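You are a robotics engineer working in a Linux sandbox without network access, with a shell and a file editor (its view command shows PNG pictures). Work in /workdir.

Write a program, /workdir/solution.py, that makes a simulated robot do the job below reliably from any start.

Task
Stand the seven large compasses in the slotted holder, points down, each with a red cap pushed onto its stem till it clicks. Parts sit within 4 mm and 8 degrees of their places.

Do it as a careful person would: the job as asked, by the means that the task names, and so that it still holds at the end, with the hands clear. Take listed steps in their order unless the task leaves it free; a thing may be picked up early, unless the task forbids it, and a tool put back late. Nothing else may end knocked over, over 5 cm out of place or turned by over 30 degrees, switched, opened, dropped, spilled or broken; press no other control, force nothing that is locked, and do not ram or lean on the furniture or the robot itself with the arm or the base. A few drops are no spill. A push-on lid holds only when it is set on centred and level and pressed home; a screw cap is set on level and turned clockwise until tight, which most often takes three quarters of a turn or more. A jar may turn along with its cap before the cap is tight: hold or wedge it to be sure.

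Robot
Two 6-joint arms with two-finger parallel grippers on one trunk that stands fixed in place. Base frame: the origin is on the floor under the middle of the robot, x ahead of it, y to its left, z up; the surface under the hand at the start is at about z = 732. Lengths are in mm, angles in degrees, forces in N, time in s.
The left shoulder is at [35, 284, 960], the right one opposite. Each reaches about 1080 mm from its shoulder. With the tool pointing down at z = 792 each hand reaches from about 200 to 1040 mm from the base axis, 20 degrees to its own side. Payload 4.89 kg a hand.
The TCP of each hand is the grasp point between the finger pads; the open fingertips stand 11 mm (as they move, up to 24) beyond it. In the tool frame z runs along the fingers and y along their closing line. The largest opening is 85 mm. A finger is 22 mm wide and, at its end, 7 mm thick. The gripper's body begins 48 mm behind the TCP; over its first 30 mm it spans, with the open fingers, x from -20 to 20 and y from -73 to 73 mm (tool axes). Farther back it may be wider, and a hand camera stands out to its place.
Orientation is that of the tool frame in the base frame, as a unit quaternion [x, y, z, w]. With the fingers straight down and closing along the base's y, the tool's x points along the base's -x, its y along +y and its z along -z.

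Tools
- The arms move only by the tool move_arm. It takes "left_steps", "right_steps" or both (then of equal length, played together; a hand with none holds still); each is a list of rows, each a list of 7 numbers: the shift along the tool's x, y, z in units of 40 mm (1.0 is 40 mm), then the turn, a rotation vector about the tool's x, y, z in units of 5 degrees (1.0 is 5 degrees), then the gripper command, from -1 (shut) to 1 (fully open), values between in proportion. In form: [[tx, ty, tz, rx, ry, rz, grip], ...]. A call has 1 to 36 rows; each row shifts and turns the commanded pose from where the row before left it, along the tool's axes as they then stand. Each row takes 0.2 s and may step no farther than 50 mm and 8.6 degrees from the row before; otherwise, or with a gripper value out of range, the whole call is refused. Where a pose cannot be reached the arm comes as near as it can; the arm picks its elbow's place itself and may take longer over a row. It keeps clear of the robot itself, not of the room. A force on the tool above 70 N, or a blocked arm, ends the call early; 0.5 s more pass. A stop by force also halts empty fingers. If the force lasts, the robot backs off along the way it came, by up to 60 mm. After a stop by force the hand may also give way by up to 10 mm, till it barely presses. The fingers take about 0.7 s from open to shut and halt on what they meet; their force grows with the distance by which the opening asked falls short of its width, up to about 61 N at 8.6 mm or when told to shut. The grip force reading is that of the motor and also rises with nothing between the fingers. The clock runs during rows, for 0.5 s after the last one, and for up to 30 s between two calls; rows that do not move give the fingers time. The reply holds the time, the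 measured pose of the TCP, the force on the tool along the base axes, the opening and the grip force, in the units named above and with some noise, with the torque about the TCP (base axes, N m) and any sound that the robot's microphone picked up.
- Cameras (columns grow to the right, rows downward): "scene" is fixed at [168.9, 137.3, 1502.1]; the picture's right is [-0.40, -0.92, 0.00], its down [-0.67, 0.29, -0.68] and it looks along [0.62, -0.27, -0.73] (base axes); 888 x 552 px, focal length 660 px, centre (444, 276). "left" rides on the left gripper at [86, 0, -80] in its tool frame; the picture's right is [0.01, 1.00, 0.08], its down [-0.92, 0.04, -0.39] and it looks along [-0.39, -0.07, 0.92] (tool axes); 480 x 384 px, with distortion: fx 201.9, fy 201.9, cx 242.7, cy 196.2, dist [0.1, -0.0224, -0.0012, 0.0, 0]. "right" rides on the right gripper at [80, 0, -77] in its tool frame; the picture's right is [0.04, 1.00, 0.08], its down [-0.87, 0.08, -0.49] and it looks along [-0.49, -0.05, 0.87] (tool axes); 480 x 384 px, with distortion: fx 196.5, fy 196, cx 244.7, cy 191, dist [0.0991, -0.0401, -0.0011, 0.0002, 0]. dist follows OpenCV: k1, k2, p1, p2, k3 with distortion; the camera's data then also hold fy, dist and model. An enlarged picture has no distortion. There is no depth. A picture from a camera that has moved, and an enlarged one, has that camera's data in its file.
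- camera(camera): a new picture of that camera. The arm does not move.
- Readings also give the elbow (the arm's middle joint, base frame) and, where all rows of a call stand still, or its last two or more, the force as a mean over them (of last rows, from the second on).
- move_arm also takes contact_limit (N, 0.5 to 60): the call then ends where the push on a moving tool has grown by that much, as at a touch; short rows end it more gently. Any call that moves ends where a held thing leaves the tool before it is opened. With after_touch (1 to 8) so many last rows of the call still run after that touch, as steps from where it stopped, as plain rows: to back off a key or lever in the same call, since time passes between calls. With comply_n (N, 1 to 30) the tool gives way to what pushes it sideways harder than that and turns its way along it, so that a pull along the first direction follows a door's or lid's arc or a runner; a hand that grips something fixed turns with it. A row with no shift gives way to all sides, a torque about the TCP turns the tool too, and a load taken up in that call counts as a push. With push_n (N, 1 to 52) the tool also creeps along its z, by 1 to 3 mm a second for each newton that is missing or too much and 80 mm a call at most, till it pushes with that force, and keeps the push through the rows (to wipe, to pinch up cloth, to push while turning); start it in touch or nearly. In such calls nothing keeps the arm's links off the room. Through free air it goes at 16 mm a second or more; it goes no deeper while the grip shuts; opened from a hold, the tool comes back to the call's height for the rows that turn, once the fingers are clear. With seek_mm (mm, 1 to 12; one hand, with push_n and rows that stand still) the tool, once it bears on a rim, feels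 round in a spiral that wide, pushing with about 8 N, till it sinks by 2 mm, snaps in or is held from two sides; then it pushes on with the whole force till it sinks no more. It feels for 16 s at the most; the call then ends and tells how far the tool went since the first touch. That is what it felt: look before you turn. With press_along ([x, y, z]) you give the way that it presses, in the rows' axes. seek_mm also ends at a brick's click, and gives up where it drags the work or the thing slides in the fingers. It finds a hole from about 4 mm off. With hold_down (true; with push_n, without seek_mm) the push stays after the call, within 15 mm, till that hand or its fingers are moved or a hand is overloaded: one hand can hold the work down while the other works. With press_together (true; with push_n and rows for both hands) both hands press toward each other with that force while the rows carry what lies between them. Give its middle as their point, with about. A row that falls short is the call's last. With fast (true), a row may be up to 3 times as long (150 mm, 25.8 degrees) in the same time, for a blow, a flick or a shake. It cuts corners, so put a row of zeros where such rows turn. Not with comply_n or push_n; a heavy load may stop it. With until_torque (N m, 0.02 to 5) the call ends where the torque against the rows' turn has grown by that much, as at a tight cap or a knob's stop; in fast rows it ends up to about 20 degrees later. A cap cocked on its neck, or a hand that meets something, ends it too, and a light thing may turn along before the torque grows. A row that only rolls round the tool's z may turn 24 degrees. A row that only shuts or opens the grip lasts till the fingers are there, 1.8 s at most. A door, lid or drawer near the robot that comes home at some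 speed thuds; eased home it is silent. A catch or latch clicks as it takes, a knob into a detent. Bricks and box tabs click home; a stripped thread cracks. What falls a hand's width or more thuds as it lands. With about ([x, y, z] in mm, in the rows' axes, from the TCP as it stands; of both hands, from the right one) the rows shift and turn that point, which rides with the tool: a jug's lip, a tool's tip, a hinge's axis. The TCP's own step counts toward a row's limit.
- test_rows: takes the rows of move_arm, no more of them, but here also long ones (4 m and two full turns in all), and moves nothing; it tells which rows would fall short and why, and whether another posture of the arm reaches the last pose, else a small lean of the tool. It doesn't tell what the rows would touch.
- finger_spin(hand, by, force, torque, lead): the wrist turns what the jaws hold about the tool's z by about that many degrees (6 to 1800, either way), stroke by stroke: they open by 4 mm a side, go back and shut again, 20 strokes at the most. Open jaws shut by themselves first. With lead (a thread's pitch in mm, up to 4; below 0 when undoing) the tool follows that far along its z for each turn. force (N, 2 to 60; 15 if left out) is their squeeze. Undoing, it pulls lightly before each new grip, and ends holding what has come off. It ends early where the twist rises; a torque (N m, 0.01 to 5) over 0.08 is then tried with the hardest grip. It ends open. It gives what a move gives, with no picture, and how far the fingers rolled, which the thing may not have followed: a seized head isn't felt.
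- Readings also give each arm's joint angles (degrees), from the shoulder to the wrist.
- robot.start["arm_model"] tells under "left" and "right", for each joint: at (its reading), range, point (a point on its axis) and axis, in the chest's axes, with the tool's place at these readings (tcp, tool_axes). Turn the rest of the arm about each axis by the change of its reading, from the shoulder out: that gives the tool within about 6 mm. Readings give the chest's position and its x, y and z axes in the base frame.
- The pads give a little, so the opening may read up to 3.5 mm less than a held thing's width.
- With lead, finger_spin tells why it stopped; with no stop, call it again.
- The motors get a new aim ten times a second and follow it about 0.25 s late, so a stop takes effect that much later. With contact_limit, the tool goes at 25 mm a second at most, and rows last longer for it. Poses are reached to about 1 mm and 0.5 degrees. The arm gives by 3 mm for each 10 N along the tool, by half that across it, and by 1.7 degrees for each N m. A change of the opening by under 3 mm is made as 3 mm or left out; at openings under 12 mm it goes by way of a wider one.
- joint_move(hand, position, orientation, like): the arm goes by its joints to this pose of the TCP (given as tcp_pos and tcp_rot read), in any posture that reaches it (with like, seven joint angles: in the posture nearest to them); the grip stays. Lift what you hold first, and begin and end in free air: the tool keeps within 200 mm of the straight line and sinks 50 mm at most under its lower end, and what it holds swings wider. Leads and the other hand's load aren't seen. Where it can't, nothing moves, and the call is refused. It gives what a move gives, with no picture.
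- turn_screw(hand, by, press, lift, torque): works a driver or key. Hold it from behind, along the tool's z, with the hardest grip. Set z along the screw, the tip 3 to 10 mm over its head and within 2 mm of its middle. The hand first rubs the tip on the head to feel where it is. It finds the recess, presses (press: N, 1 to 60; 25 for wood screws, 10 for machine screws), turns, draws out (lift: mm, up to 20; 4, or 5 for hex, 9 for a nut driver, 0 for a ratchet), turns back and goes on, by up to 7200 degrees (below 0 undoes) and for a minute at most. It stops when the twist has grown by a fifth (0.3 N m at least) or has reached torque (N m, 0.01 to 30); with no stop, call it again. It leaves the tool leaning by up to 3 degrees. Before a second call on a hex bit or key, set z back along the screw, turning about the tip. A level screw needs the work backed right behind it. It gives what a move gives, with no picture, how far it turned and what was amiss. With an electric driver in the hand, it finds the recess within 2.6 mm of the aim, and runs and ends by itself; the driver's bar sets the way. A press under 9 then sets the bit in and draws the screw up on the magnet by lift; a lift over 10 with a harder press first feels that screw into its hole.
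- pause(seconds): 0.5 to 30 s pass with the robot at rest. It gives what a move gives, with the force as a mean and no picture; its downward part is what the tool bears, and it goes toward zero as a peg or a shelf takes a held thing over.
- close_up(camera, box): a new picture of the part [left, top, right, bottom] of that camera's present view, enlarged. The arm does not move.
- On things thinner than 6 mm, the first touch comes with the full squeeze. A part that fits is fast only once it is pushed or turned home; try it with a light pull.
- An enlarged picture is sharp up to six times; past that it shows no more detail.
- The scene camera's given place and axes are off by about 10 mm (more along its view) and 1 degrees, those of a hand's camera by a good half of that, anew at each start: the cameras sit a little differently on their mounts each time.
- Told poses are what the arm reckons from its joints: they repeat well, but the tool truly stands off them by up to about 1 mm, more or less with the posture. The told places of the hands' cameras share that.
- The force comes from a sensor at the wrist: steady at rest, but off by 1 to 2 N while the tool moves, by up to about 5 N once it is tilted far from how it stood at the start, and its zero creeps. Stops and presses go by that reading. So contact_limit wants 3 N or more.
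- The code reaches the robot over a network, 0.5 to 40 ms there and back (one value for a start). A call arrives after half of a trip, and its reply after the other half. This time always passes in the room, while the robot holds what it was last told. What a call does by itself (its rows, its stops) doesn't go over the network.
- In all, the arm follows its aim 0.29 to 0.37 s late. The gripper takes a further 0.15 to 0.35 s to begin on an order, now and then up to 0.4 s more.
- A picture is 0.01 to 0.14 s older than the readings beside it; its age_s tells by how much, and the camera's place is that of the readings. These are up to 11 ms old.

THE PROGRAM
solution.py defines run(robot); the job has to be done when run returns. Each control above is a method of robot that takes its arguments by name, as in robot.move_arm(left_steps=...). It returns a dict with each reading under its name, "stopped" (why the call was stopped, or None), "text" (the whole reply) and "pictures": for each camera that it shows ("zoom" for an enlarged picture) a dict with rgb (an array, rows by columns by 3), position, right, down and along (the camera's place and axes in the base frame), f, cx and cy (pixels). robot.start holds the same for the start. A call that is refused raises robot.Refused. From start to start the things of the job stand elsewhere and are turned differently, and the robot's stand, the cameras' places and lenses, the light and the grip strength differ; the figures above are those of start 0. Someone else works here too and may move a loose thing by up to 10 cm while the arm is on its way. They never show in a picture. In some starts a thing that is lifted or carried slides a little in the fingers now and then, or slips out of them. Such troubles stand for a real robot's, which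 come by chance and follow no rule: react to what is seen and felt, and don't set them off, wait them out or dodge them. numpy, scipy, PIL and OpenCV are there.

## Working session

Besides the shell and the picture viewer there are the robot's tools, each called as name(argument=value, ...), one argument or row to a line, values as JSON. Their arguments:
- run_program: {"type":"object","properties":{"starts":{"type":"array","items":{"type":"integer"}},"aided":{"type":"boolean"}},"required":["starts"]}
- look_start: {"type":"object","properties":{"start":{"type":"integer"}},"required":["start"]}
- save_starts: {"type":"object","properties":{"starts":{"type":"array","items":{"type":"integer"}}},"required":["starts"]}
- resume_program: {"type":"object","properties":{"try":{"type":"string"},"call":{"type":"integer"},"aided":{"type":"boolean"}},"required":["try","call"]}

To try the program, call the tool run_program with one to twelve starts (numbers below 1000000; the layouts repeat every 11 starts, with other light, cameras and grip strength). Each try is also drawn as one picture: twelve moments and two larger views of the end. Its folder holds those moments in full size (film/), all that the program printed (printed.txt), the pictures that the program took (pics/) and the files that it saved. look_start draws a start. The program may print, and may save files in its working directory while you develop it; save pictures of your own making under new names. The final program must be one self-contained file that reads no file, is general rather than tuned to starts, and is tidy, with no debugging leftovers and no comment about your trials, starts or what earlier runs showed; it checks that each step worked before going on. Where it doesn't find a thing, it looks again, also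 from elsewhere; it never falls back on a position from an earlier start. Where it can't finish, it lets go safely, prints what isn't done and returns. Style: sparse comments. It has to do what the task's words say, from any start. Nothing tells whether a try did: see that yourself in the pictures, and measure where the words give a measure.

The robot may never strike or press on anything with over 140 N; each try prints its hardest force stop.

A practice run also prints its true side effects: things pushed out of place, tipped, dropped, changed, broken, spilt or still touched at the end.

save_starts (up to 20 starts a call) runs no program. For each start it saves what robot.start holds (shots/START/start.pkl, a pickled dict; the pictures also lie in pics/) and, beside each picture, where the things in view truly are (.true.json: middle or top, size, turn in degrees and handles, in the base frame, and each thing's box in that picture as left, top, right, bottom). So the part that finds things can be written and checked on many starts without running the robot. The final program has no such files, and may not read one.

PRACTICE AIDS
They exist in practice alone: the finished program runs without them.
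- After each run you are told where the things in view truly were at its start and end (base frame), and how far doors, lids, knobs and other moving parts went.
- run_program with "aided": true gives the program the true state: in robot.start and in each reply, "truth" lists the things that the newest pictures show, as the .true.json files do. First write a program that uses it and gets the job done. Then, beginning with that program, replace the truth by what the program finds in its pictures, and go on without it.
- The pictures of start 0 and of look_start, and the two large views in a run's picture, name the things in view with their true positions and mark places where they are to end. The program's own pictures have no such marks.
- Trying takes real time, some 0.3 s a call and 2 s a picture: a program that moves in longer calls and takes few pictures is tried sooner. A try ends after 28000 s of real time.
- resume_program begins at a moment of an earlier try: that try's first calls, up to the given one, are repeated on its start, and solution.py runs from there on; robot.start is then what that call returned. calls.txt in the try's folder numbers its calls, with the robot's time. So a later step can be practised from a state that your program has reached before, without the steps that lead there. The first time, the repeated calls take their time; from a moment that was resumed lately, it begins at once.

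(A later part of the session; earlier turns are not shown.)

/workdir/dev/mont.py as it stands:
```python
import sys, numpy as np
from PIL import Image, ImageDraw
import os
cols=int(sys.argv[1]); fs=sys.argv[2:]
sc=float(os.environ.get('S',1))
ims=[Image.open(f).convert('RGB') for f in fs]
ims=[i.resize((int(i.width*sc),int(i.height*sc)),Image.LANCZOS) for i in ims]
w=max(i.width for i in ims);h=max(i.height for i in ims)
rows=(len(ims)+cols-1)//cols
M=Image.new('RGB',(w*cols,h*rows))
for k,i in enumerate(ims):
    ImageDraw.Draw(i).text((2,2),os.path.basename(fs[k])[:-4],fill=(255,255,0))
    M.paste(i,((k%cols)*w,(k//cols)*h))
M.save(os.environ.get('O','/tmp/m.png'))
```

```bash
cd /workdir; df -h . | tail -1; mkdir -p src; cat > src/a_base.py <<'E'
"""Stand seven compasses in the slotted holder and push a red cap onto each stem."""
import itertools

import cv2
import numpy as np
from scipy import ndimage
from scipy.optimize import least_squares
from scipy.spatial.transform import Rotation

EX, EY, UP = np.eye(3)


# ---------------------------------------------------------------- geometry

def norm(v):
    return np.linalg.norm(v, axis=-1)


def unit(v):
    v = np.asarray(v, float)
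    return v / np.maximum(norm(v), 1e-12)[..., None]


def flat(v):
    return np.asarray(v, float) * [1, 1, 0]


def heading(degrees, rise=0.0):
    a, e = np.radians([degrees, rise])
    return np.array([np.cos(a) * np.cos(e), np.sin(a) * np.cos(e), np.sin(e)])


def angle(a, b):
    return np.degrees(np.arccos(np.clip(np.sum(unit(a) * unit(b), -1), -1, 1)))


def pose(R=np.eye(3), p=(0, 0, 0)):
    T = np.eye(4)
    T[:3, :3], T[:3, 3] = R, p
    return T


def frame(p, z, x):
    """The pose at p with that z axis and its x axis as near to x as it can be."""
    z = unit(z)
    x = unit(x - z * (z @ x))
    return pose(np.column_stack([x, np.cross(z, x), z]), p)


def inv(T):
    return pose(T[:3, :3].T, -T[:3, :3].T @ T[:3, 3])


def apply(T, points):
    return np.asarray(points, float) @ T[:3, :3].T + T[:3, 3]


def turn(axis, degrees):
    return pose(cv2.Rodrigues(np.radians(degrees) * np.asarray(axis, float))[0])


def twist(v):
    """The pose of a shift v[:3] (mm) and a rotation vector v[3:6] (degrees)."""
    return pose(cv2.Rodrigues(np.radians(np.asarray(v[3:6], float)))[0], v[:3])


def untwist(T):
    return np.r_[T[:3, 3], Rotation.from_matrix(T[:3, :3]).as_rotvec(degrees=True)]


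def moved(T, shift):
    return pose(T[:3, :3], T[:3, 3] + shift)


def straight(A, B, mm, degrees):
    """Poses on the straight way from A (left out) to B."""
    v = untwist(inv(A) @ B)
    n = max(1, int(np.ceil(max(norm(v[:3]) / mm, norm(v[3:]) / degrees))))
    return [A @ twist(v * (i + 1) / n) for i in range(n)]


# ---------------------------------------------------------------- kinematics

class Chain:
    """Closed-form kinematics of one arm; the left one is the right one's mirror image."""

    def __init__(self, model, chest):
        p, axes = np.array(model["point"]), np.array(model["axis"])
        self.base = p[0] + chest
        self.mirror = np.array([1, np.sign(axes[0][2]), 1])
        self.shoulder = norm(p[1] - p[0])
        self.upper = norm(np.cross(p[3] - p[1], axes[1]))
        self.fore = norm(np.cross(p[4] - p[3], axes[1]))
        self.side = abs((p[5] - p[0]) @ axes[1])
        self.link = abs((p[6] - p[5]) @ axes[5])
        self.tool = abs((model["tcp"] - p[5]) @ axes[6])
        self.limits = np.delete(np.array(model["range"]), 2, 0) + [6, -6]
        self.limits[2, 0] = 14
        self.limits[4] = 18, 158

    def _parts(self, q):
        q = np.radians(q)
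        r = np.array([np.cos(q[0]), np.sin(q[0]), 0])
        n = np.array([-r[1], r[0], 0])
        elbow = self.upper * (UP * np.cos(q[1]) + r * np.sin(q[1]))
        wrist = elbow + self.fore * (UP * np.cos(q[1] + q[2]) + r * np.sin(q[1] + q[2]))
        phi = q[1] + q[2] - q[3]
        w = r * np.cos(phi) - UP * np.sin(phi)
        t = -UP * np.cos(phi) - r * np.sin(phi)
        z = t * np.sin(q[4]) + n * np.cos(q[4])
        y = n * np.sin(q[4]) - t * np.cos(q[4])
        return n, elbow, wrist, w, y * np.sin(q[5]) - w * np.cos(q[5]), z

    def forward(self, q):
        n, _, wrist, w, x, z = self._parts(q)
        p = wrist + self.side * n + self.link * w + self.tool * z
        return frame(self.base + p * self.mirror, z * self.mirror, x * self.mirror)

    def solve(self, T):
        """Joint angles for the tool pose T with elbow and wrist bent as at the start, or None."""
        x, z = T[:3, 0] * self.mirror, T[:3, 2] * self.mirror
        centre = (T[:3, 3] - self.base) * self.mirror - self.tool * z
        reach = np.hypot(centre[0], centre[1])
        if reach < 2 * self.side:
            return None
        pan = np.arctan2(centre[1], centre[0]) - np.arcsin(self.side / reach)
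        r = np.array([np.cos(pan), np.sin(pan), 0])
        n = np.array([-r[1], r[0], 0])
        bend = np.arccos(min(1.0, max(-1.0, n @ z)))
        phi = np.arctan2(-z @ r, -z[2])
        w = r * np.cos(phi) - UP * np.sin(phi)
        wrist = centre - self.link * w
        a, b = wrist @ r, wrist[2]
        cosine = (a * a + b * b - self.upper ** 2 - self.fore ** 2) / (2 * self.upper * self.fore)
        if abs(cosine) >= 1:
            return None
        elbow = np.arccos(cosine)
        lift = np.arctan2(a, b) - np.arctan2(self.fore * np.sin(elbow), self.upper + self.fore * cosine)
        y = n * np.sin(bend) + (UP * np.cos(phi) + r * np.sin(phi)) * np.cos(bend)
        q = np.degrees([pan, lift, elbow, lift + elbow - phi, bend, np.arctan2(x @ y, -x @ w)])
        return q if self.slack(q) >= 0 else None

    def slack(self, q):
        return min((q - self.limits[:, 0]).min(), (self.limits[:, 1] - q).min())

    def balls(self, q):
        """Spheres (x, y, z, radius) that cover the arm up to the gripper."""
        n, elbow, wrist, w, _, z = self._parts(q)
        second = wrist + self.side * n
        centre = second + self.link * w
        links = [(self.shoulder * n, elbow + self.shoulder * n, 62, 9),
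                 (elbow + self.shoulder * n, elbow, 64, 3), (elbow + 7 * n, wrist + 7 * n, 48, 11),
                 (wrist - 15 * n, second, 47, 5), (second - 25 * w, centre, 47, 4),
                 (centre - 25 * z, centre + 90 * z, 45, 4)]
        return np.vstack([np.c_[self.base + np.linspace(a, b, k) * self.mirror, np.full(k, radius)]
                          for a, b, radius, k in links])
E
cat > /tmp/a.py <<'E'
import pickle,json
exec(open('src/a_base.py').read())
np.set_printoptions(precision=1,suppress=True,linewidth=150)
for i in (0,3):
    s=pickle.load(open(f'shots/{i}/start.pkl','rb'))
    ch={h:Chain(s['arm_model'][h],s['chest position']) for h in('left','right')}
    for h,c in ch.items():
        q=np.delete(s[h+'_joint angles'],2)
        T=pose(Rotation.from_quat(s[h+'_tcp_rot']).as_matrix(),s[h+'_tcp_pos'])
        print(untwist(inv(T)@c.forward(q)),c.solve(T),q)
        # check vs screw model
        m=s['arm_model'][h]; dq=np.array([10,20,0,-30,25,33,-50.]); M=np.eye(4)
        for p,a,d in zip(m['point'],m['axis'],dq): M=M@pose(p=p)@turn(a,d)@pose(p=-np.array(p))
        T2=pose(p=s['chest position'])@M@pose(np.array(m['tool_axes']).T,m['tcp'])
        print('  ',untwist(inv(T2)@c.forward(np.delete(m['at']+dq,2))))
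print(vars(c))
H={0:([880,-283],[609,-286]),1:([889,136],[879,-128]),2:([903,-163],[641,-195]),3:([881,-441],[616,-449]),4:([898,-312],[612,-304]),5:([891,-368],[622,-370]),6:([829,-279],[550,-280]),7:([946,-325],[684,-351]),8:([968,104],[959,-174]),9:([838,-233],[571,-240]),10:([841,-256],[574,-265])}
for i in range(11):
    t=json.load(open(f'shots/{i}/pics/000_scene.true.json'))['things']
    print('layout',i)
    S=np.linspace(*H[i],7); ax=unit(np.r_[S[0]-S[-1],0])
    for k,x in enumerate([x for x in t if x['name']=='large compass']):
        u=heading(x['yaw']+90)
        nrm=np.cross(UP,ax)
        if u@nrm<0:u=-u
        g=np.array(x['centre'])-68*u; z0=g[2]-19
        out=[]
        for h,c in ch.items():
          best=None
          for rho in (0,10,-10,20,-20,30,-30,40,-40,50,-50):
            al=[]
            for a in (0,10,20,30,40,50,60,70):
                C=frame(g,-u,np.cross(u,UP))
                G=frame(g,-UP,u)@turn(EX,rho)@turn(EY,a)@pose(p=[0,0,-17])
                if c.solve(G) is None: continue
                C2=frame([*S[k],z0+158],UP,np.cross(nrm,UP))
                P=C2@inv(C)@G
                qs=[c.solve(P),c.solve(moved(P,[0,0,110]))]
                if any(q is None for q in qs): continue
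                b=c.balls(qs[0])
                if (b[:,2]-b[:,3]).min()<z0+35: continue
                al.append(a)
            if al: out.append((h[0],rho,al[0],al[-1])); 
            if len([o for o in out if o[0]==h[0]])>=2: break
        if k in(0,1,3,6): print('  ',g,out)
E
python3 /tmp/a.py
```

```text
/dev/vda        252G  1.5G   80G   2% /
[ 0.1  0.3 -0.1  0.   0.  -0. ] [10.2 18.2 81.4 99.7 90.  10.2] [10.2 18.2 81.4 99.7 90.  10.2]
   [ 0.1 -0.2 -0.  -0.  -0.   0. ]
[ 0.4 -0.9  0.4 -0.   0.1  0.1] [ -1.3   2.3 101.9 104.2  90.   -1.3] [ -1.4   2.3 101.9 104.1  90.   -1.3]
   [ 0.1  0.  -0.   0.   0.  -0. ]
[ 0.1  0.5 -0.7  0.   0.  -0. ] [ 27.7  20.8  79.6 100.4  90.   27.7] [ 27.7  20.7  79.6 100.3  90.   27.7]
   [ 0.1  0.1 -0.1  0.  -0.   0. ]
[-0.3  0.3 -0.4 -0.   0.  -0.1] [-21.   -0.9  95.   94.1  90.  -20.9] [-21.   -0.9  94.9  94.   90.  -21. ]
   [ 0.1  0.1  0.1 -0.   0.  -0. ]
{'base': array([  59.9, -420. ,  960.2]), 'mirror': array([1., 1., 1.]), 'shoulder': np.float64(137.98438317432883), 'upper': np.float64(424.96115158188354), 'fore': np.float64(391.91737175848857), 'side': np.float64(133.95966), 'link': np.float64(99.96487000000002), 'tool': np.float64(242.06567999999996), 'limits': array([[-164.,  164.],
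       [ -89.,  106.],
       [  14.,  158.],
       [ -60.,  267.],
       [  18.,  158.],
       [-169.,  169.]])}
layout 0
   [ 980.9 -111.6  750. ] [('r', 0, 50, 70), ('r', -10, 30, 70)]
   [ 939.7 -130.5  750. ] [('r', 0, 20, 70), ('r', 10, 40, 70)]
   [ 848.6 -120.   750. ] [('l', -30, 20, 20), ('l', -40, 20, 20), ('r', 0, 20, 70), ('r', 10, 10, 70)]
   [ 722.4 -115.9  750. ] [('l', 0, 10, 20), ('l', 10, 10, 10), ('r', 0, 10, 70), ('r', 10, 10, 70)]
layout 1
   [793.8 339.  740. ] [('l', 0, 20, 30), ('l', 10, 20, 40)]
   [807.2 274.6 740. ] [('l', 0, 20, 30), ('l', 10, 20, 30)]
   [794.2 176.4 740. ] [('l', 0, 20, 30), ('l', 10, 20, 30), ('r', -40, 20, 20), ('r', -50, 20, 20)]
   [791.3  48.5 740. ] [('l', 0, 20, 20), ('l', 10, 20, 20), ('r', -10, 20, 20), ('r', -20, 20, 20)]
layout 2
   [1009.1 -125.7  757. ] [('r', -20, 30, 70), ('r', -30, 20, 70)]
   [ 964.1 -104.   757. ] [('r', 0, 70, 70), ('r', -10, 30, 70)]
   [883.7 -94.3 757. ] [('l', -30, 20, 20), ('l', -40, 20, 30), ('r', 0, 10, 70), ('r', 10, 30, 70)]
   [765.9 -47.3 757. ] [('l', 0, 10, 40), ('l', 10, 10, 20), ('r', 0, 10, 70), ('r', 10, 10, 70)]
layout 3
   [1046.  -330.7  759. ] [('r', -10, 30, 70), ('r', -20, 20, 70)]
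   [1008.1 -305.7  758. ] [('r', -10, 30, 60), ('r', -20, 20, 70)]
   [ 917.3 -313.4  759. ] [('r', 0, 30, 70), ('r', 10, 20, 70)]
   [ 777.9 -283.5  759. ] [('r', 0, 30, 70), ('r', 10, 20, 70)]
layout 4
   [1025.4 -205.   756. ] [('r', -20, 30, 50), ('r', -30, 20, 60)]
   [ 984.6 -185.   759. ] [('r', 0, 50, 60), ('r', -10, 30, 70)]
   [ 899.8 -183.   759. ] [('r', 0, 20, 70), ('r', 10, 10, 70)]
   [ 770.4 -159.   759. ] [('l', -10, 10, 10), ('l', -30, 20, 20), ('r', 0, 10, 70), ('r', 10, 10, 70)]
layout 5
   [1065.7 -267.8  750. ] [('r', -30, 20, 30), ('r', -40, 10, 40)]
   [1018.9 -269.6  750. ] [('r', -10, 30, 60), ('r', -20, 30, 70)]
   [ 941.7 -268.8  750. ] [('r', 0, 20, 60), ('r', -10, 30, 70)]
   [ 799.9 -251.6  750. ] [('r', 0, 20, 70), ('r', 10, 10, 70)]
layout 6
   [1017.1 -235.7  758. ] [('r', -10, 30, 60), ('r', -20, 30, 70)]
   [ 978.4 -228.   758. ] [('r', -10, 30, 60), ('r', -20, 30, 70)]
   [ 883.7 -214.8  758. ] [('r', 0, 10, 70), ('r', 10, 10, 70)]
   [ 753.4 -191.2  758. ] [('l', -20, 20, 20), ('l', -30, 20, 30), ('r', 0, 10, 70), ('r', 10, 10, 70)]
layout 7
   [1019.3 -295.6  752. ] [('r', -10, 30, 60), ('r', -20, 20, 70)]
   [ 986.5 -275.   752. ] [('r', 0, 30, 70), ('r', 10, 70, 70)]
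   [ 904.6 -244.5  752. ] [('r', 0, 30, 70), ('r', 10, 20, 70)]
   [ 773.  -205.7  752. ] [('l', -20, 20, 30), ('l', -30, 20, 40), ('r', 0, 20, 70), ('r', 10, 10, 70)]
layout 8
   [840.6 217.9 742. ] [('l', 0, 20, 20), ('l', 10, 20, 20)]
   [811.  171.8 742. ] [('l', 0, 20, 20), ('l', 10, 20, 20)]
   [803.5  87.9 742. ] [('l', 0, 20, 20), ('l', 10, 20, 20), ('r', -20, 20, 20), ('r', -30, 20, 20)]
   [801.2 -62.6 742. ] [('r', 0, 20, 20), ('r', -10, 20, 20)]
layout 9
   [ 978.  -237.7  754. ] [('r', 0, 30, 70), ('r', 10, 60, 70)]
   [ 937.5 -219.5  754. ] [('r', 0, 20, 70), ('r', 10, 40, 70)]
   [ 864.2 -175.8  754. ] [('l', -30, 20, 30), ('l', -40, 20, 40), ('r', 0, 10, 70), ('r', 10, 10, 70)]
   [ 736.  -116.7  754. ] [('l', 0, 10, 60), ('l', 10, 10, 20), ('r', 0, 10, 70), ('r', 10, 10, 70)]
layout 10
   [ 990.6 -107.2  753. ] [('r', -20, 30, 50), ('r', -30, 20, 60)]
   [ 942. -124.  752.] [('r', 0, 20, 70), ('r', 10, 50, 70)]
   [ 859.2 -126.   752. ] [('l', -40, 20, 20), ('l', -50, 20, 20), ('r', 0, 10, 70), ('r', 10, 10, 70)]
   [ 705.5 -140.3  752. ] [('l', 0, 10, 20), ('l', -10, 20, 30), ('r', 0, 10, 70), ('r', 10, 10, 70)]
```

```bash
cd /workdir; cat > src/b_view.py <<'E'


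# ---------------------------------------------------------------- pictures

class View:
    """A picture with its camera; mounts holds the measured error of each camera's told pose."""

    def __init__(self, camera, picture, mounts):
        self.camera, self.mounts = camera, mounts
        self.rgb = np.asarray(picture["rgb"], np.uint8)
        self.size = np.array(self.rgb.shape[1::-1])
        u, _, vt = np.linalg.svd(np.column_stack([picture[k] for k in ("right", "down", "along")]))
        self.told = pose(u @ vt, picture["position"])
        self.f = np.array([picture["f"], picture.get("fy", picture["f"])], float)
        self.centre = np.array([picture["cx"], picture["cy"]]) - 0.5
        self.dist = np.array(picture.get("dist", np.zeros(5)), float)

    @property
    def pose(self):
        return self.told @ self.mounts[self.camera]

    @property
    def eye(self):
        return self.pose[:3, 3]

    def project(self, points, T=None):
        p = apply(inv(self.pose if T is None else T), points)
        xy = p[..., :2] / np.maximum(p[..., 2:], 1e-3)
        if self.dist.any():
            k1, k2, p1, p2, k3 = self.dist
            x, y = xy[..., 0], xy[..., 1]
            r2 = np.minimum(x * x + y * y, 3.0)
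            gain = 1 + r2 * (k1 + r2 * (k2 + r2 * k3))
            xy = np.stack([x * gain + 2 * p1 * x * y + p2 * (r2 + 2 * x * x),
                           y * gain + p1 * (r2 + 2 * y * y) + 2 * p2 * x * y], -1)
        return xy * self.f + self.centre

    def rays(self, pixels):
        pixels = np.asarray(pixels, float)
        p = np.ones(pixels.shape[:-1] + (3,))
        p[..., :2] = (pixels - self.centre) / self.f
        for _ in range(12 if self.dist.any() else 0):
            p[..., :2] += 0.8 * (pixels - self.project(p, np.eye(4))) / self.f
        return unit(p @ self.pose[:3, :3].T)

    def on_level(self, pixels, z):
        d = self.rays(pixels)
        return self.eye + d * (z - self.eye[2]) / np.minimum(d[..., 2:], -1e-3)

    def sees(self, points, border=0):
        uv = self.project(points)
        return np.all((uv >= border) & (uv <= self.size - 1 - border), -1)

    def scale(self, point):
        """Pixels per millimetre at that point."""
        return self.f[0] / np.maximum(apply(inv(self.pose), point)[..., 2], 1.0)
E
cat > dev/exp1.py <<'E'

import time
class Bot:
    def __init__(s,robot):
        s.robot=robot; s.last=robot.start
        s.mounts={c:np.eye(4) for c in('left','right','scene')}
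        s.chain={h:Chain(robot.start['arm_model'][h],robot.start['chest position']) for h in('left','right')}
        s.grip={'left':1,'right':1}
        s.cam={h:inv(s.T(h))@View(h,robot.start['pictures'][h],s.mounts).told for h in s.chain}
    def T(s,h): return pose(Rotation.from_quat(s.last[h+'_tcp_rot']).as_matrix(),s.last[h+'_tcp_pos'])
    def q(s,h): return np.delete(s.last[h+'_joint angles'],2)
    def follow(s,h,poses,**kw):
        for i in range(0,len(poses),36):
            A=s.T(h); rows=[]
            for B in poses[i:i+36]:
                v=untwist(inv(A)@B); A=B
                rows.append([*(v[:3]/40),*(v[3:]/5),s.grip[h]])
            s.last=s.robot.move_arm(**{h+'_steps':[[float(x) for x in r] for r in rows]},**kw)
            if s.last['stopped']: break
        return s.last
    def line(s,h,B,mm=30,deg=6,**kw): return s.follow(h,straight(s.T(h),B,mm,deg)+[B],**kw)
    def go(s,h,B):
        q0=s.q(h);q1=s.chain[h].solve(B)
        n=int(np.abs(q1-q0).max()/1.0)+2
        Ts=[s.chain[h].forward(q) for q in np.linspace(q0,q1,n)]; Ts[-1]=B
        out=[];A=Ts[0]
        for T in Ts[1:]:
            v=untwist(inv(A)@T)
            if norm(v[:3])>25 or norm(v[3:])>5.5: out.append(T);A=T
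        return s.follow(h,out+[B,B])
    def jaw(s,h,mm):
        s.grip[h]=mm/42.5-1
        return s.follow(h,[s.T(h)]*2)
    def shot(s,c): return View(c,s.robot.camera(camera=c)['pictures'][c],s.mounts)

def run(robot):
    b=Bot(robot); t0=time.time()
    for h in b.chain:
        T=b.T(h); b.line(h,moved(T,[0,0,1120-T[2,3]]))
    def park(h): b.go(h,frame([430,330 if h=='left' else -290,1120],-UP,-EX))
    park('left')
    for h,sg in(('right',-1),('left',1)):
        for eye,tgt,yaw in [((500,200,1190),(680,100,730),0),((750,150,1170),(850,50,730),0),((600,-80,1190),(750,0,730),-40),((820,330,1150),(750,50,730),-100),((380,0,1150),(750,100,730),20)]:
            eye=np.array(eye)*[1,sg,1.];tgt=np.array(tgt)*[1,sg,1.]
            z=unit(tgt-eye)
            C=frame(eye,z,np.cross(heading(yaw*sg),z))@turn(EX,-12)
            T=C@inv(b.cam[h])
            if b.chain[h].solve(T) is None: print('no',h,eye); continue
            r=b.go(h,T); print(r['stopped'],untwist(inv(T)@b.T(h)).round(1),T[:3,3].round(),time.time()-t0)
            b.shot(h)
        park(h)
    b.shot('scene')
E
cat src/a_base.py src/b_view.py dev/exp1.py > solution.py
```

```text
(no output)
```

run_program(
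  starts=[1,2,3,10],
)

```text
start 1: the program ran to its end; ended at 40 s after 22 calls; force stops 0; side effects: none; picture: runs/004_start1/film.png
truly, at the start (base frame, mm): large compass middle [727.0, 326.0, 740.0], turned -79.0 degrees; large compass middle [740.0, 264.0, 740.0], turned 99.0 degrees; large compass middle [727.0, 225.0, 740.0], turned -85.0 degrees; large compass middle [727.0, 187.0, 740.0], turned -99.0 degrees; large compass middle [728.0, 148.0, 740.0], turned 77.0 degrees; large compass middle [695.0, 100.0, 740.0], turned -86.0 degrees; large compass middle [724.0, 58.0, 740.0], turned -98.0 degrees; red cap middle [665.0, -270.0, 725.0], turned -99.0 degrees; red cap middle [791.0, -315.0, 725.0], turned -69.0 degrees; red cap middle [669.0, -156.0, 725.0], turned -34.0 degrees; red cap middle [828.0, -76.0, 725.0], turned 54.0 degrees; red cap middle [773.0, -242.0, 731.0], turned 44.0 degrees; red cap middle [752.0, -17.0, 725.0], turned -117.0 degrees; red cap middle [690.0, -117.0, 731.0], turned 90.0 degrees; pencil leg middle [702.0, 317.0, 740.0], turned to 0.0 degrees (shut 0.0, open 60.0); pencil leg middle [713.0, 265.0, 740.0], turned to 0.0 degrees (shut 0.0, open 60.0)
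truly, at the end (base frame, mm): large compass middle [727.0, 326.0, 740.0], turned -79.0 degrees; large compass middle [740.0, 264.0, 740.0], turned 99.0 degrees; large compass middle [727.0, 225.0, 740.0], turned -85.0 degrees; large compass middle [727.0, 187.0, 740.0], turned -99.0 degrees; large compass middle [728.0, 148.0, 740.0], turned 77.0 degrees; large compass middle [695.0, 100.0, 740.0], turned -86.0 degrees; large compass middle [724.0, 58.0, 740.0], turned -98.0 degrees; red cap middle [665.0, -270.0, 725.0], turned -99.0 degrees; red cap middle [791.0, -315.0, 725.0], turned -69.0 degrees; red cap middle [669.0, -156.0, 725.0], turned -34.0 degrees; red cap middle [828.0, -76.0, 725.0], turned 54.0 degrees; red cap middle [773.0, -242.0, 731.0], turned 44.0 degrees; red cap middle [752.0, -17.0, 725.0], turned -117.0 degrees; red cap middle [690.0, -117.0, 731.0], turned 90.0 degrees
truly, parts that move: pencil leg turns from 0 (shut) to 60 (open) degrees: 0 at the start, 0 to 0 on the way, 0 at the end; pencil leg turns from 0 (shut) to 60 (open) degrees: 0 at the start, 0 to 0 on the way, 0 at the end; pencil leg turns from 0 (shut) to 60 (open) degrees: 0 at the start, 0 to 0 on the way, 0 at the end; pencil leg turns from 0 (shut) to 60 (open) degrees: 0 at the start, 0 to 0 on the way, 0 at the end; pencil leg turns from 0 (shut) to 60 (open) degrees: 0 at the start, 0 to 0 on the way, 0 at the end; pencil leg turns from 0 (shut) to 60 (open) degrees: 0 at the start, 0 to 0 on the way, 0 at the end; pencil leg turns from 0 (shut) to 60 (open) degrees: 0 at the start, 0 to 0 on the way, 0 at the end
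None [-0.7 -0.3 -0.   0.   0.2  0.1] [ 588. -186. 1123.] 2.8787405490875244
None [ 0.6  0.9 -0.6 -0.  -0.4  0.1] [ 827. -133. 1092.] 4.744604587554932
no right [ 600.   80. 1190.]
None [ 0.3 -1.2  0.4 -0.4 -0.3 -0.2] [ 801. -230. 1104.] 7.01675271987915
None [ 1.2 -1.   1.4  0.2 -0.4 -0.1] [ 481.  -35. 1118.] 9.999212741851807
None [-0.3  0.5 -0.5  0.4  0.1  0.1] [ 585.  171. 1120.] 12.987132787704468
None [ 0.2  1.2  0.  -0.3  0.  -0. ] [ 824.  117. 1089.] 14.735999584197998
no left [ 600.  -80. 1190.]
None [-0.1 -0.3 -0.5 -0.1 -0.   0.1] [ 786.  234. 1098.] 16.952363967895508
None [-0.1 -1.   0.1 -0.   0.  -0. ] [ 486.   21. 1113.] 19.983229398727417

start 2: the program ran to its end; ended at 40 s after 22 calls; force stops 0; side effects: none; picture: runs/004_start2/film.png
truly, at the start (base frame, mm): large compass middle [1015.0, -58.0, 757.0], turned 175.0 degrees; large compass middle [984.0, -39.0, 757.0], turned -17.0 degrees; large compass middle [935.0, -41.0, 757.0], turned 164.0 degrees; large compass middle [899.0, -28.0, 757.0], turned 167.0 degrees; large compass middle [867.0, -9.0, 757.0], turned -20.0 degrees; large compass middle [827.0, 4.0, 757.0], turned 163.0 degrees; large compass middle [788.0, 17.0, 757.0], turned 161.0 degrees; red cap middle [617.0, -81.0, 741.0], turned 130.0 degrees; red cap middle [511.0, -251.0, 741.0], turned -8.0 degrees; red cap middle [703.0, -142.0, 741.0], turned -97.0 degrees; red cap middle [523.0, -20.0, 741.0], turned -27.0 degrees; red cap middle [699.0, -122.0, 741.0], turned 131.0 degrees; red cap middle [590.0, -132.0, 741.0], turned 97.0 degrees; red cap middle [650.0, -119.0, 741.0], turned -58.0 degrees; leaflet middle [865.0, -353.0, 876.0], turned -180.0 degrees; peg board middle [641.0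, 38.0, 742.0], turned 21.0 degrees
truly, at the end (base frame, mm): large compass middle [1015.0, -58.0, 757.0], turned 175.0 degrees; large compass middle [984.0, -39.0, 757.0], turned -17.0 degrees; large compass middle [935.0, -41.0, 757.0], turned 164.0 degrees; large compass middle [899.0, -28.0, 757.0], turned 167.0 degrees; large compass middle [867.0, -9.0, 757.0], turned -20.0 degrees; large compass middle [827.0, 4.0, 757.0], turned 163.0 degrees; large compass middle [788.0, 17.0, 757.0], turned 161.0 degrees; red cap middle [617.0, -81.0, 741.0], turned 130.0 degrees; red cap middle [511.0, -251.0, 741.0], turned -8.0 degrees; red cap middle [703.0, -142.0, 741.0], turned -97.0 degrees; red cap middle [523.0, -20.0, 741.0], turned -27.0 degrees; red cap middle [699.0, -122.0, 741.0], turned 131.0 degrees; red cap middle [590.0, -132.0, 741.0], turned 97.0 degrees; red cap middle [650.0, -119.0, 741.0], turned -58.0 degrees
truly, parts that move: pencil leg turns from 0 (shut) to 60 (open) degrees: -0 at the start, -0 to -0 on the way, -0 at the end; pencil leg turns from 0 (shut) to 60 (open) degrees: -0 at the start, -0 to -0 on the way, -0 at the end; pencil leg turns from 0 (shut) to 60 (open) degrees: -0 at the start, -0 to -0 on the way, -0 at the end
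None [-0.5  0.2  0.   0.2 -0.1  0.2] [ 596. -179. 1134.] 3.3924710750579834
None [ 0.2  0.2  0.6 -0.3 -0.   0.1] [ 836. -126. 1102.] 5.165640830993652
no right [ 600.   80. 1190.]
None [-0.6 -0.3 -0.9 -0.3  0.1 -0.1] [ 791. -227. 1116.] 7.456526756286621
None [ 0.3 -0.8  0.5  0.1 -0.1  0. ] [ 487.  -28. 1131.] 10.649672031402588
None [-0.3 -0.7  0.3  0.1  0.  -0.2] [ 584.  182. 1122.] 13.755280494689941
None [ 0.6  0.1  0.2 -0.1 -0.1 -0.1] [ 823.  129. 1091.] 15.529876947402954
no left [ 600.  -80. 1190.]
None [ 0.1  0.6 -0.3  0.   0.1  0.2] [ 798.  235. 1101.] 17.72563672065735
None [-0.4  0.3 -1.2  0.3  0.2 -0.2] [ 479.   30. 1115.] 20.534852981567383

start 3: the program ran to its end; ended at 46 s after 24 calls; force stops 0; side effects: none; picture: runs/004_start3/film.png
truly, at the start (base frame, mm): large compass middle [1067.0, -266.0, 759.0], turned 162.0 degrees; large compass middle [1014.0, -238.0, 758.0], turned -5.0 degrees; large compass middle [974.0, -254.0, 759.0], turned 172.0 degrees; large compass middle [936.0, -248.0, 759.0], turned 164.0 degrees; large compass middle [887.0, -227.0, 759.0], turned -7.0 degrees; large compass middle [836.0, -214.0, 758.0], turned 172.0 degrees; large compass middle [792.0, -217.0, 759.0], turned 168.0 degrees; red cap middle [697.0, -248.0, 744.0], turned 145.0 degrees; red cap middle [541.0, -366.0, 744.0], turned 1.0 degrees; red cap middle [616.0, -300.0, 750.0], turned -177.0 degrees; red cap middle [699.0, -144.0, 744.0], turned 105.0 degrees; red cap middle [865.0, -385.0, 744.0], turned 110.0 degrees; red cap middle [633.0, -126.0, 744.0], turned 43.0 degrees; red cap middle [559.0, -246.0, 750.0], turned 30.0 degrees; peg board middle [562.0, -274.0, 745.0], turned 172.0 degrees; pencil leg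 middle [794.0, -190.0, 758.0], turned to 0.0 degrees (shut 0.0, open 60.0)
truly, at the end (base frame, mm): large compass middle [1067.0, -266.0, 759.0], turned 162.0 degrees; large compass middle [1014.0, -238.0, 758.0], turned -5.0 degrees; large compass middle [974.0, -254.0, 759.0], turned 172.0 degrees; large compass middle [936.0, -248.0, 759.0], turned 164.0 degrees; large compass middle [887.0, -227.0, 759.0], turned -7.0 degrees; large compass middle [836.0, -214.0, 758.0], turned 172.0 degrees; large compass middle [792.0, -217.0, 759.0], turned 168.0 degrees; red cap middle [697.0, -248.0, 744.0], turned 145.0 degrees; red cap middle [541.0, -366.0, 744.0], turned 1.0 degrees; red cap middle [616.0, -300.0, 750.0], turned -177.0 degrees; red cap middle [699.0, -144.0, 744.0], turned 105.0 degrees; red cap middle [865.0, -385.0, 744.0], turned 110.0 degrees; red cap middle [633.0, -126.0, 744.0], turned 43.0 degrees; red cap middle [559.0, -246.0, 750.0], turned 30.0 degrees; peg board middle [562.0, -274.0, 745.0], turned 172.0 degrees
truly, parts that move: pencil leg turns from 0 (shut) to 60 (open) degrees: 0 at the start, 0 to 0 on the way, 0 at the end; pencil leg turns from 0 (shut) to 60 (open) degrees: 0 at the start, 0 to 0 on the way, 0 at the end; pencil leg turns from 0 (shut) to 60 (open) degrees: 0 at the start, 0 to 0 on the way, 0 at the end
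None [ 0.6 -0.5 -0.1  0.1  0.1  0. ] [ 578. -190. 1120.] 4.390472888946533
None [ 0.3  1.1 -0.2 -0.1  0.  -0.1] [ 817. -137. 1090.] 6.164069652557373
no right [ 600.   80. 1190.]
None [ 0.9 -0.4  0.2  0.2  0.   0.1] [ 806. -239. 1100.] 8.878157138824463
None [-0.  -0.9 -1.5 -0.3 -0.1 -0.2] [ 472.  -35. 1113.] 11.930760145187378
None [ 0.1  0.4  0.4  0.1  0.2 -0.1] [ 593.  187. 1129.] 14.854350566864014
None [-0.1 -0.3 -0.5 -0.4 -0.3 -0.1] [ 832.  134. 1096.] 16.604589223861694
None [ 1.9 -0.1 -1.8  0.2 -0.1  0.5] [ 675. -108. 1112.] 18.47678565979004
None [ 0.7 -0.9  0.7 -0.3  0.  -0. ] [ 801.  227. 1111.] 20.605061769485474
None [-0.6  0.2 -1.8 -0.1  0.2 -0.2] [ 483.   36. 1125.] 23.560516834259033

start 10: the program ran to its end; ended at 41 s after 22 calls; force stops 0; side effects: none; picture: runs/004_start10/film.png
truly, at the start (base frame, mm): large compass middle [980.0, -40.0, 753.0], turned -171.0 degrees; large compass middle [942.0, -56.0, 752.0], turned 0.0 degrees; large compass middle [903.0, -66.0, 752.0], turned 173.0 degrees; large compass middle [858.0, -58.0, 752.0], turned -179.0 degrees; large compass middle [809.0, -66.0, 752.0], turned 6.0 degrees; large compass middle [773.0, -51.0, 753.0], turned -176.0 degrees; large compass middle [715.0, -73.0, 752.0], turned 172.0 degrees; red cap middle [627.0, -186.0, 736.0], turned 17.0 degrees; red cap middle [710.0, -198.0, 736.0], turned 178.0 degrees; red cap middle [444.0, -35.0, 736.0], turned 152.0 degrees; red cap middle [541.0, -54.0, 742.0], turned -98.0 degrees; red cap middle [435.0, -168.0, 736.0], turned 67.0 degrees; red cap middle [659.0, 29.0, 736.0], turned -104.0 degrees; red cap middle [467.0, -281.0, 736.0], turned 64.0 degrees; peg board middle [586.0, -59.0, 737.0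], turned -177.0 degrees; pencil leg middle [714.0, -46.0, 753.0], turned to -0.0 degrees (shut 0.0, open 60.0)
truly, at the end (base frame, mm): large compass middle [980.0, -40.0, 753.0], turned -171.0 degrees; large compass middle [942.0, -56.0, 752.0], turned 0.0 degrees; large compass middle [903.0, -66.0, 752.0], turned 173.0 degrees; large compass middle [858.0, -58.0, 752.0], turned -179.0 degrees; large compass middle [809.0, -66.0, 752.0], turned 6.0 degrees; large compass middle [773.0, -51.0, 753.0], turned -176.0 degrees; large compass middle [715.0, -73.0, 752.0], turned 172.0 degrees; red cap middle [627.0, -186.0, 736.0], turned 17.0 degrees; red cap middle [710.0, -198.0, 736.0], turned 178.0 degrees; red cap middle [444.0, -35.0, 736.0], turned 152.0 degrees; red cap middle [541.0, -54.0, 742.0], turned -98.0 degrees; red cap middle [435.0, -168.0, 736.0], turned 67.0 degrees; red cap middle [659.0, 29.0, 736.0], turned -104.0 degrees; red cap middle [467.0, -281.0, 736.0], turned 64.0 degrees
truly, parts that move: pencil leg turns from 0 (shut) to 60 (open) degrees: -0 at the start, -0 to -0 on the way, -0 at the end; pencil leg turns from 0 (shut) to 60 (open) degrees: 0 at the start, 0 to 0 on the way, 0 at the end; pencil leg turns from 0 (shut) to 60 (open) degrees: -0 at the start, -0 to -0 on the way, -0 at the end; pencil leg turns from 0 (shut) to 60 (open) degrees: -0 at the start, -0 to -0 on the way, -0 at the end
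None [-1.  -0.5  0.1 -0.  -0.   0.1] [ 596. -182. 1134.] 3.587571620941162
None [ 0.8 -0.1  0.7  0.   0.   0.2] [ 836. -128. 1101.] 5.557107448577881
no right [ 600.   80. 1190.]
None [ 0.1 -0.8 -0.4 -0.   0.2 -0.4] [ 794. -226. 1116.] 7.923001050949097
None [-1.1  0.8 -1.   0.   0.2  0.2] [ 487.  -31. 1131.] 11.184233665466309
None [ 0.6 -0.  -0.1  0.1  0.2 -0.2] [ 593.  190. 1124.] 14.208261251449585
None [-0.1 -1.3 -0.4 -0.1 -0.3  0.3] [ 832.  136. 1092.] 15.986114501953125
no left [ 600.  -80. 1190.]
None [ 0.1  0.5 -0.3  0.4 -0.2 -0.1] [ 804.  226. 1107.] 18.315407276153564
None [ 1.1  0.3  1.1  0.3 -0.2  0. ] [ 483.   40. 1121.] 21.21895146369934
```

```bash
cd /workdir; ls runs; cat runs/*start3/printed.txt
```

```text
002_start2
003_start0
004_start1
004_start10
004_start2
004_start3
None [ 0.6 -0.5 -0.1  0.1  0.1  0. ] [ 578. -190. 1120.] 4.390472888946533
None [ 0.3  1.1 -0.2 -0.1  0.  -0.1] [ 817. -137. 1090.] 6.164069652557373
no right [ 600.   80. 1190.]
None [ 0.9 -0.4  0.2  0.2  0.   0.1] [ 806. -239. 1100.] 8.878157138824463
None [-0.  -0.9 -1.5 -0.3 -0.1 -0.2] [ 472.  -35. 1113.] 11.930760145187378
None [ 0.1  0.4  0.4  0.1  0.2 -0.1] [ 593.  187. 1129.] 14.854350566864014
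None [-0.1 -0.3 -0.5 -0.4 -0.3 -0.1] [ 832.  134. 1096.] 16.604589223861694
None [ 1.9 -0.1 -1.8  0.2 -0.1  0.5] [ 675. -108. 1112.] 18.47678565979004
None [ 0.7 -0.9  0.7 -0.3  0.  -0. ] [ 801.  227. 1111.] 20.605061769485474
None [-0.6  0.2 -1.8 -0.1  0.2 -0.2] [ 483.   36. 1125.] 23.560516834259033
```

```bash
cd /workdir/runs; python3 ../dev/mont.py 4 $(ls 004_start2/pics/*t.png | grep -v 000_) $(ls 004_start1/pics/*t.png | grep -v 000_ | sed -n '1p;2p;5p;8p')
```

```text
(no output)
```

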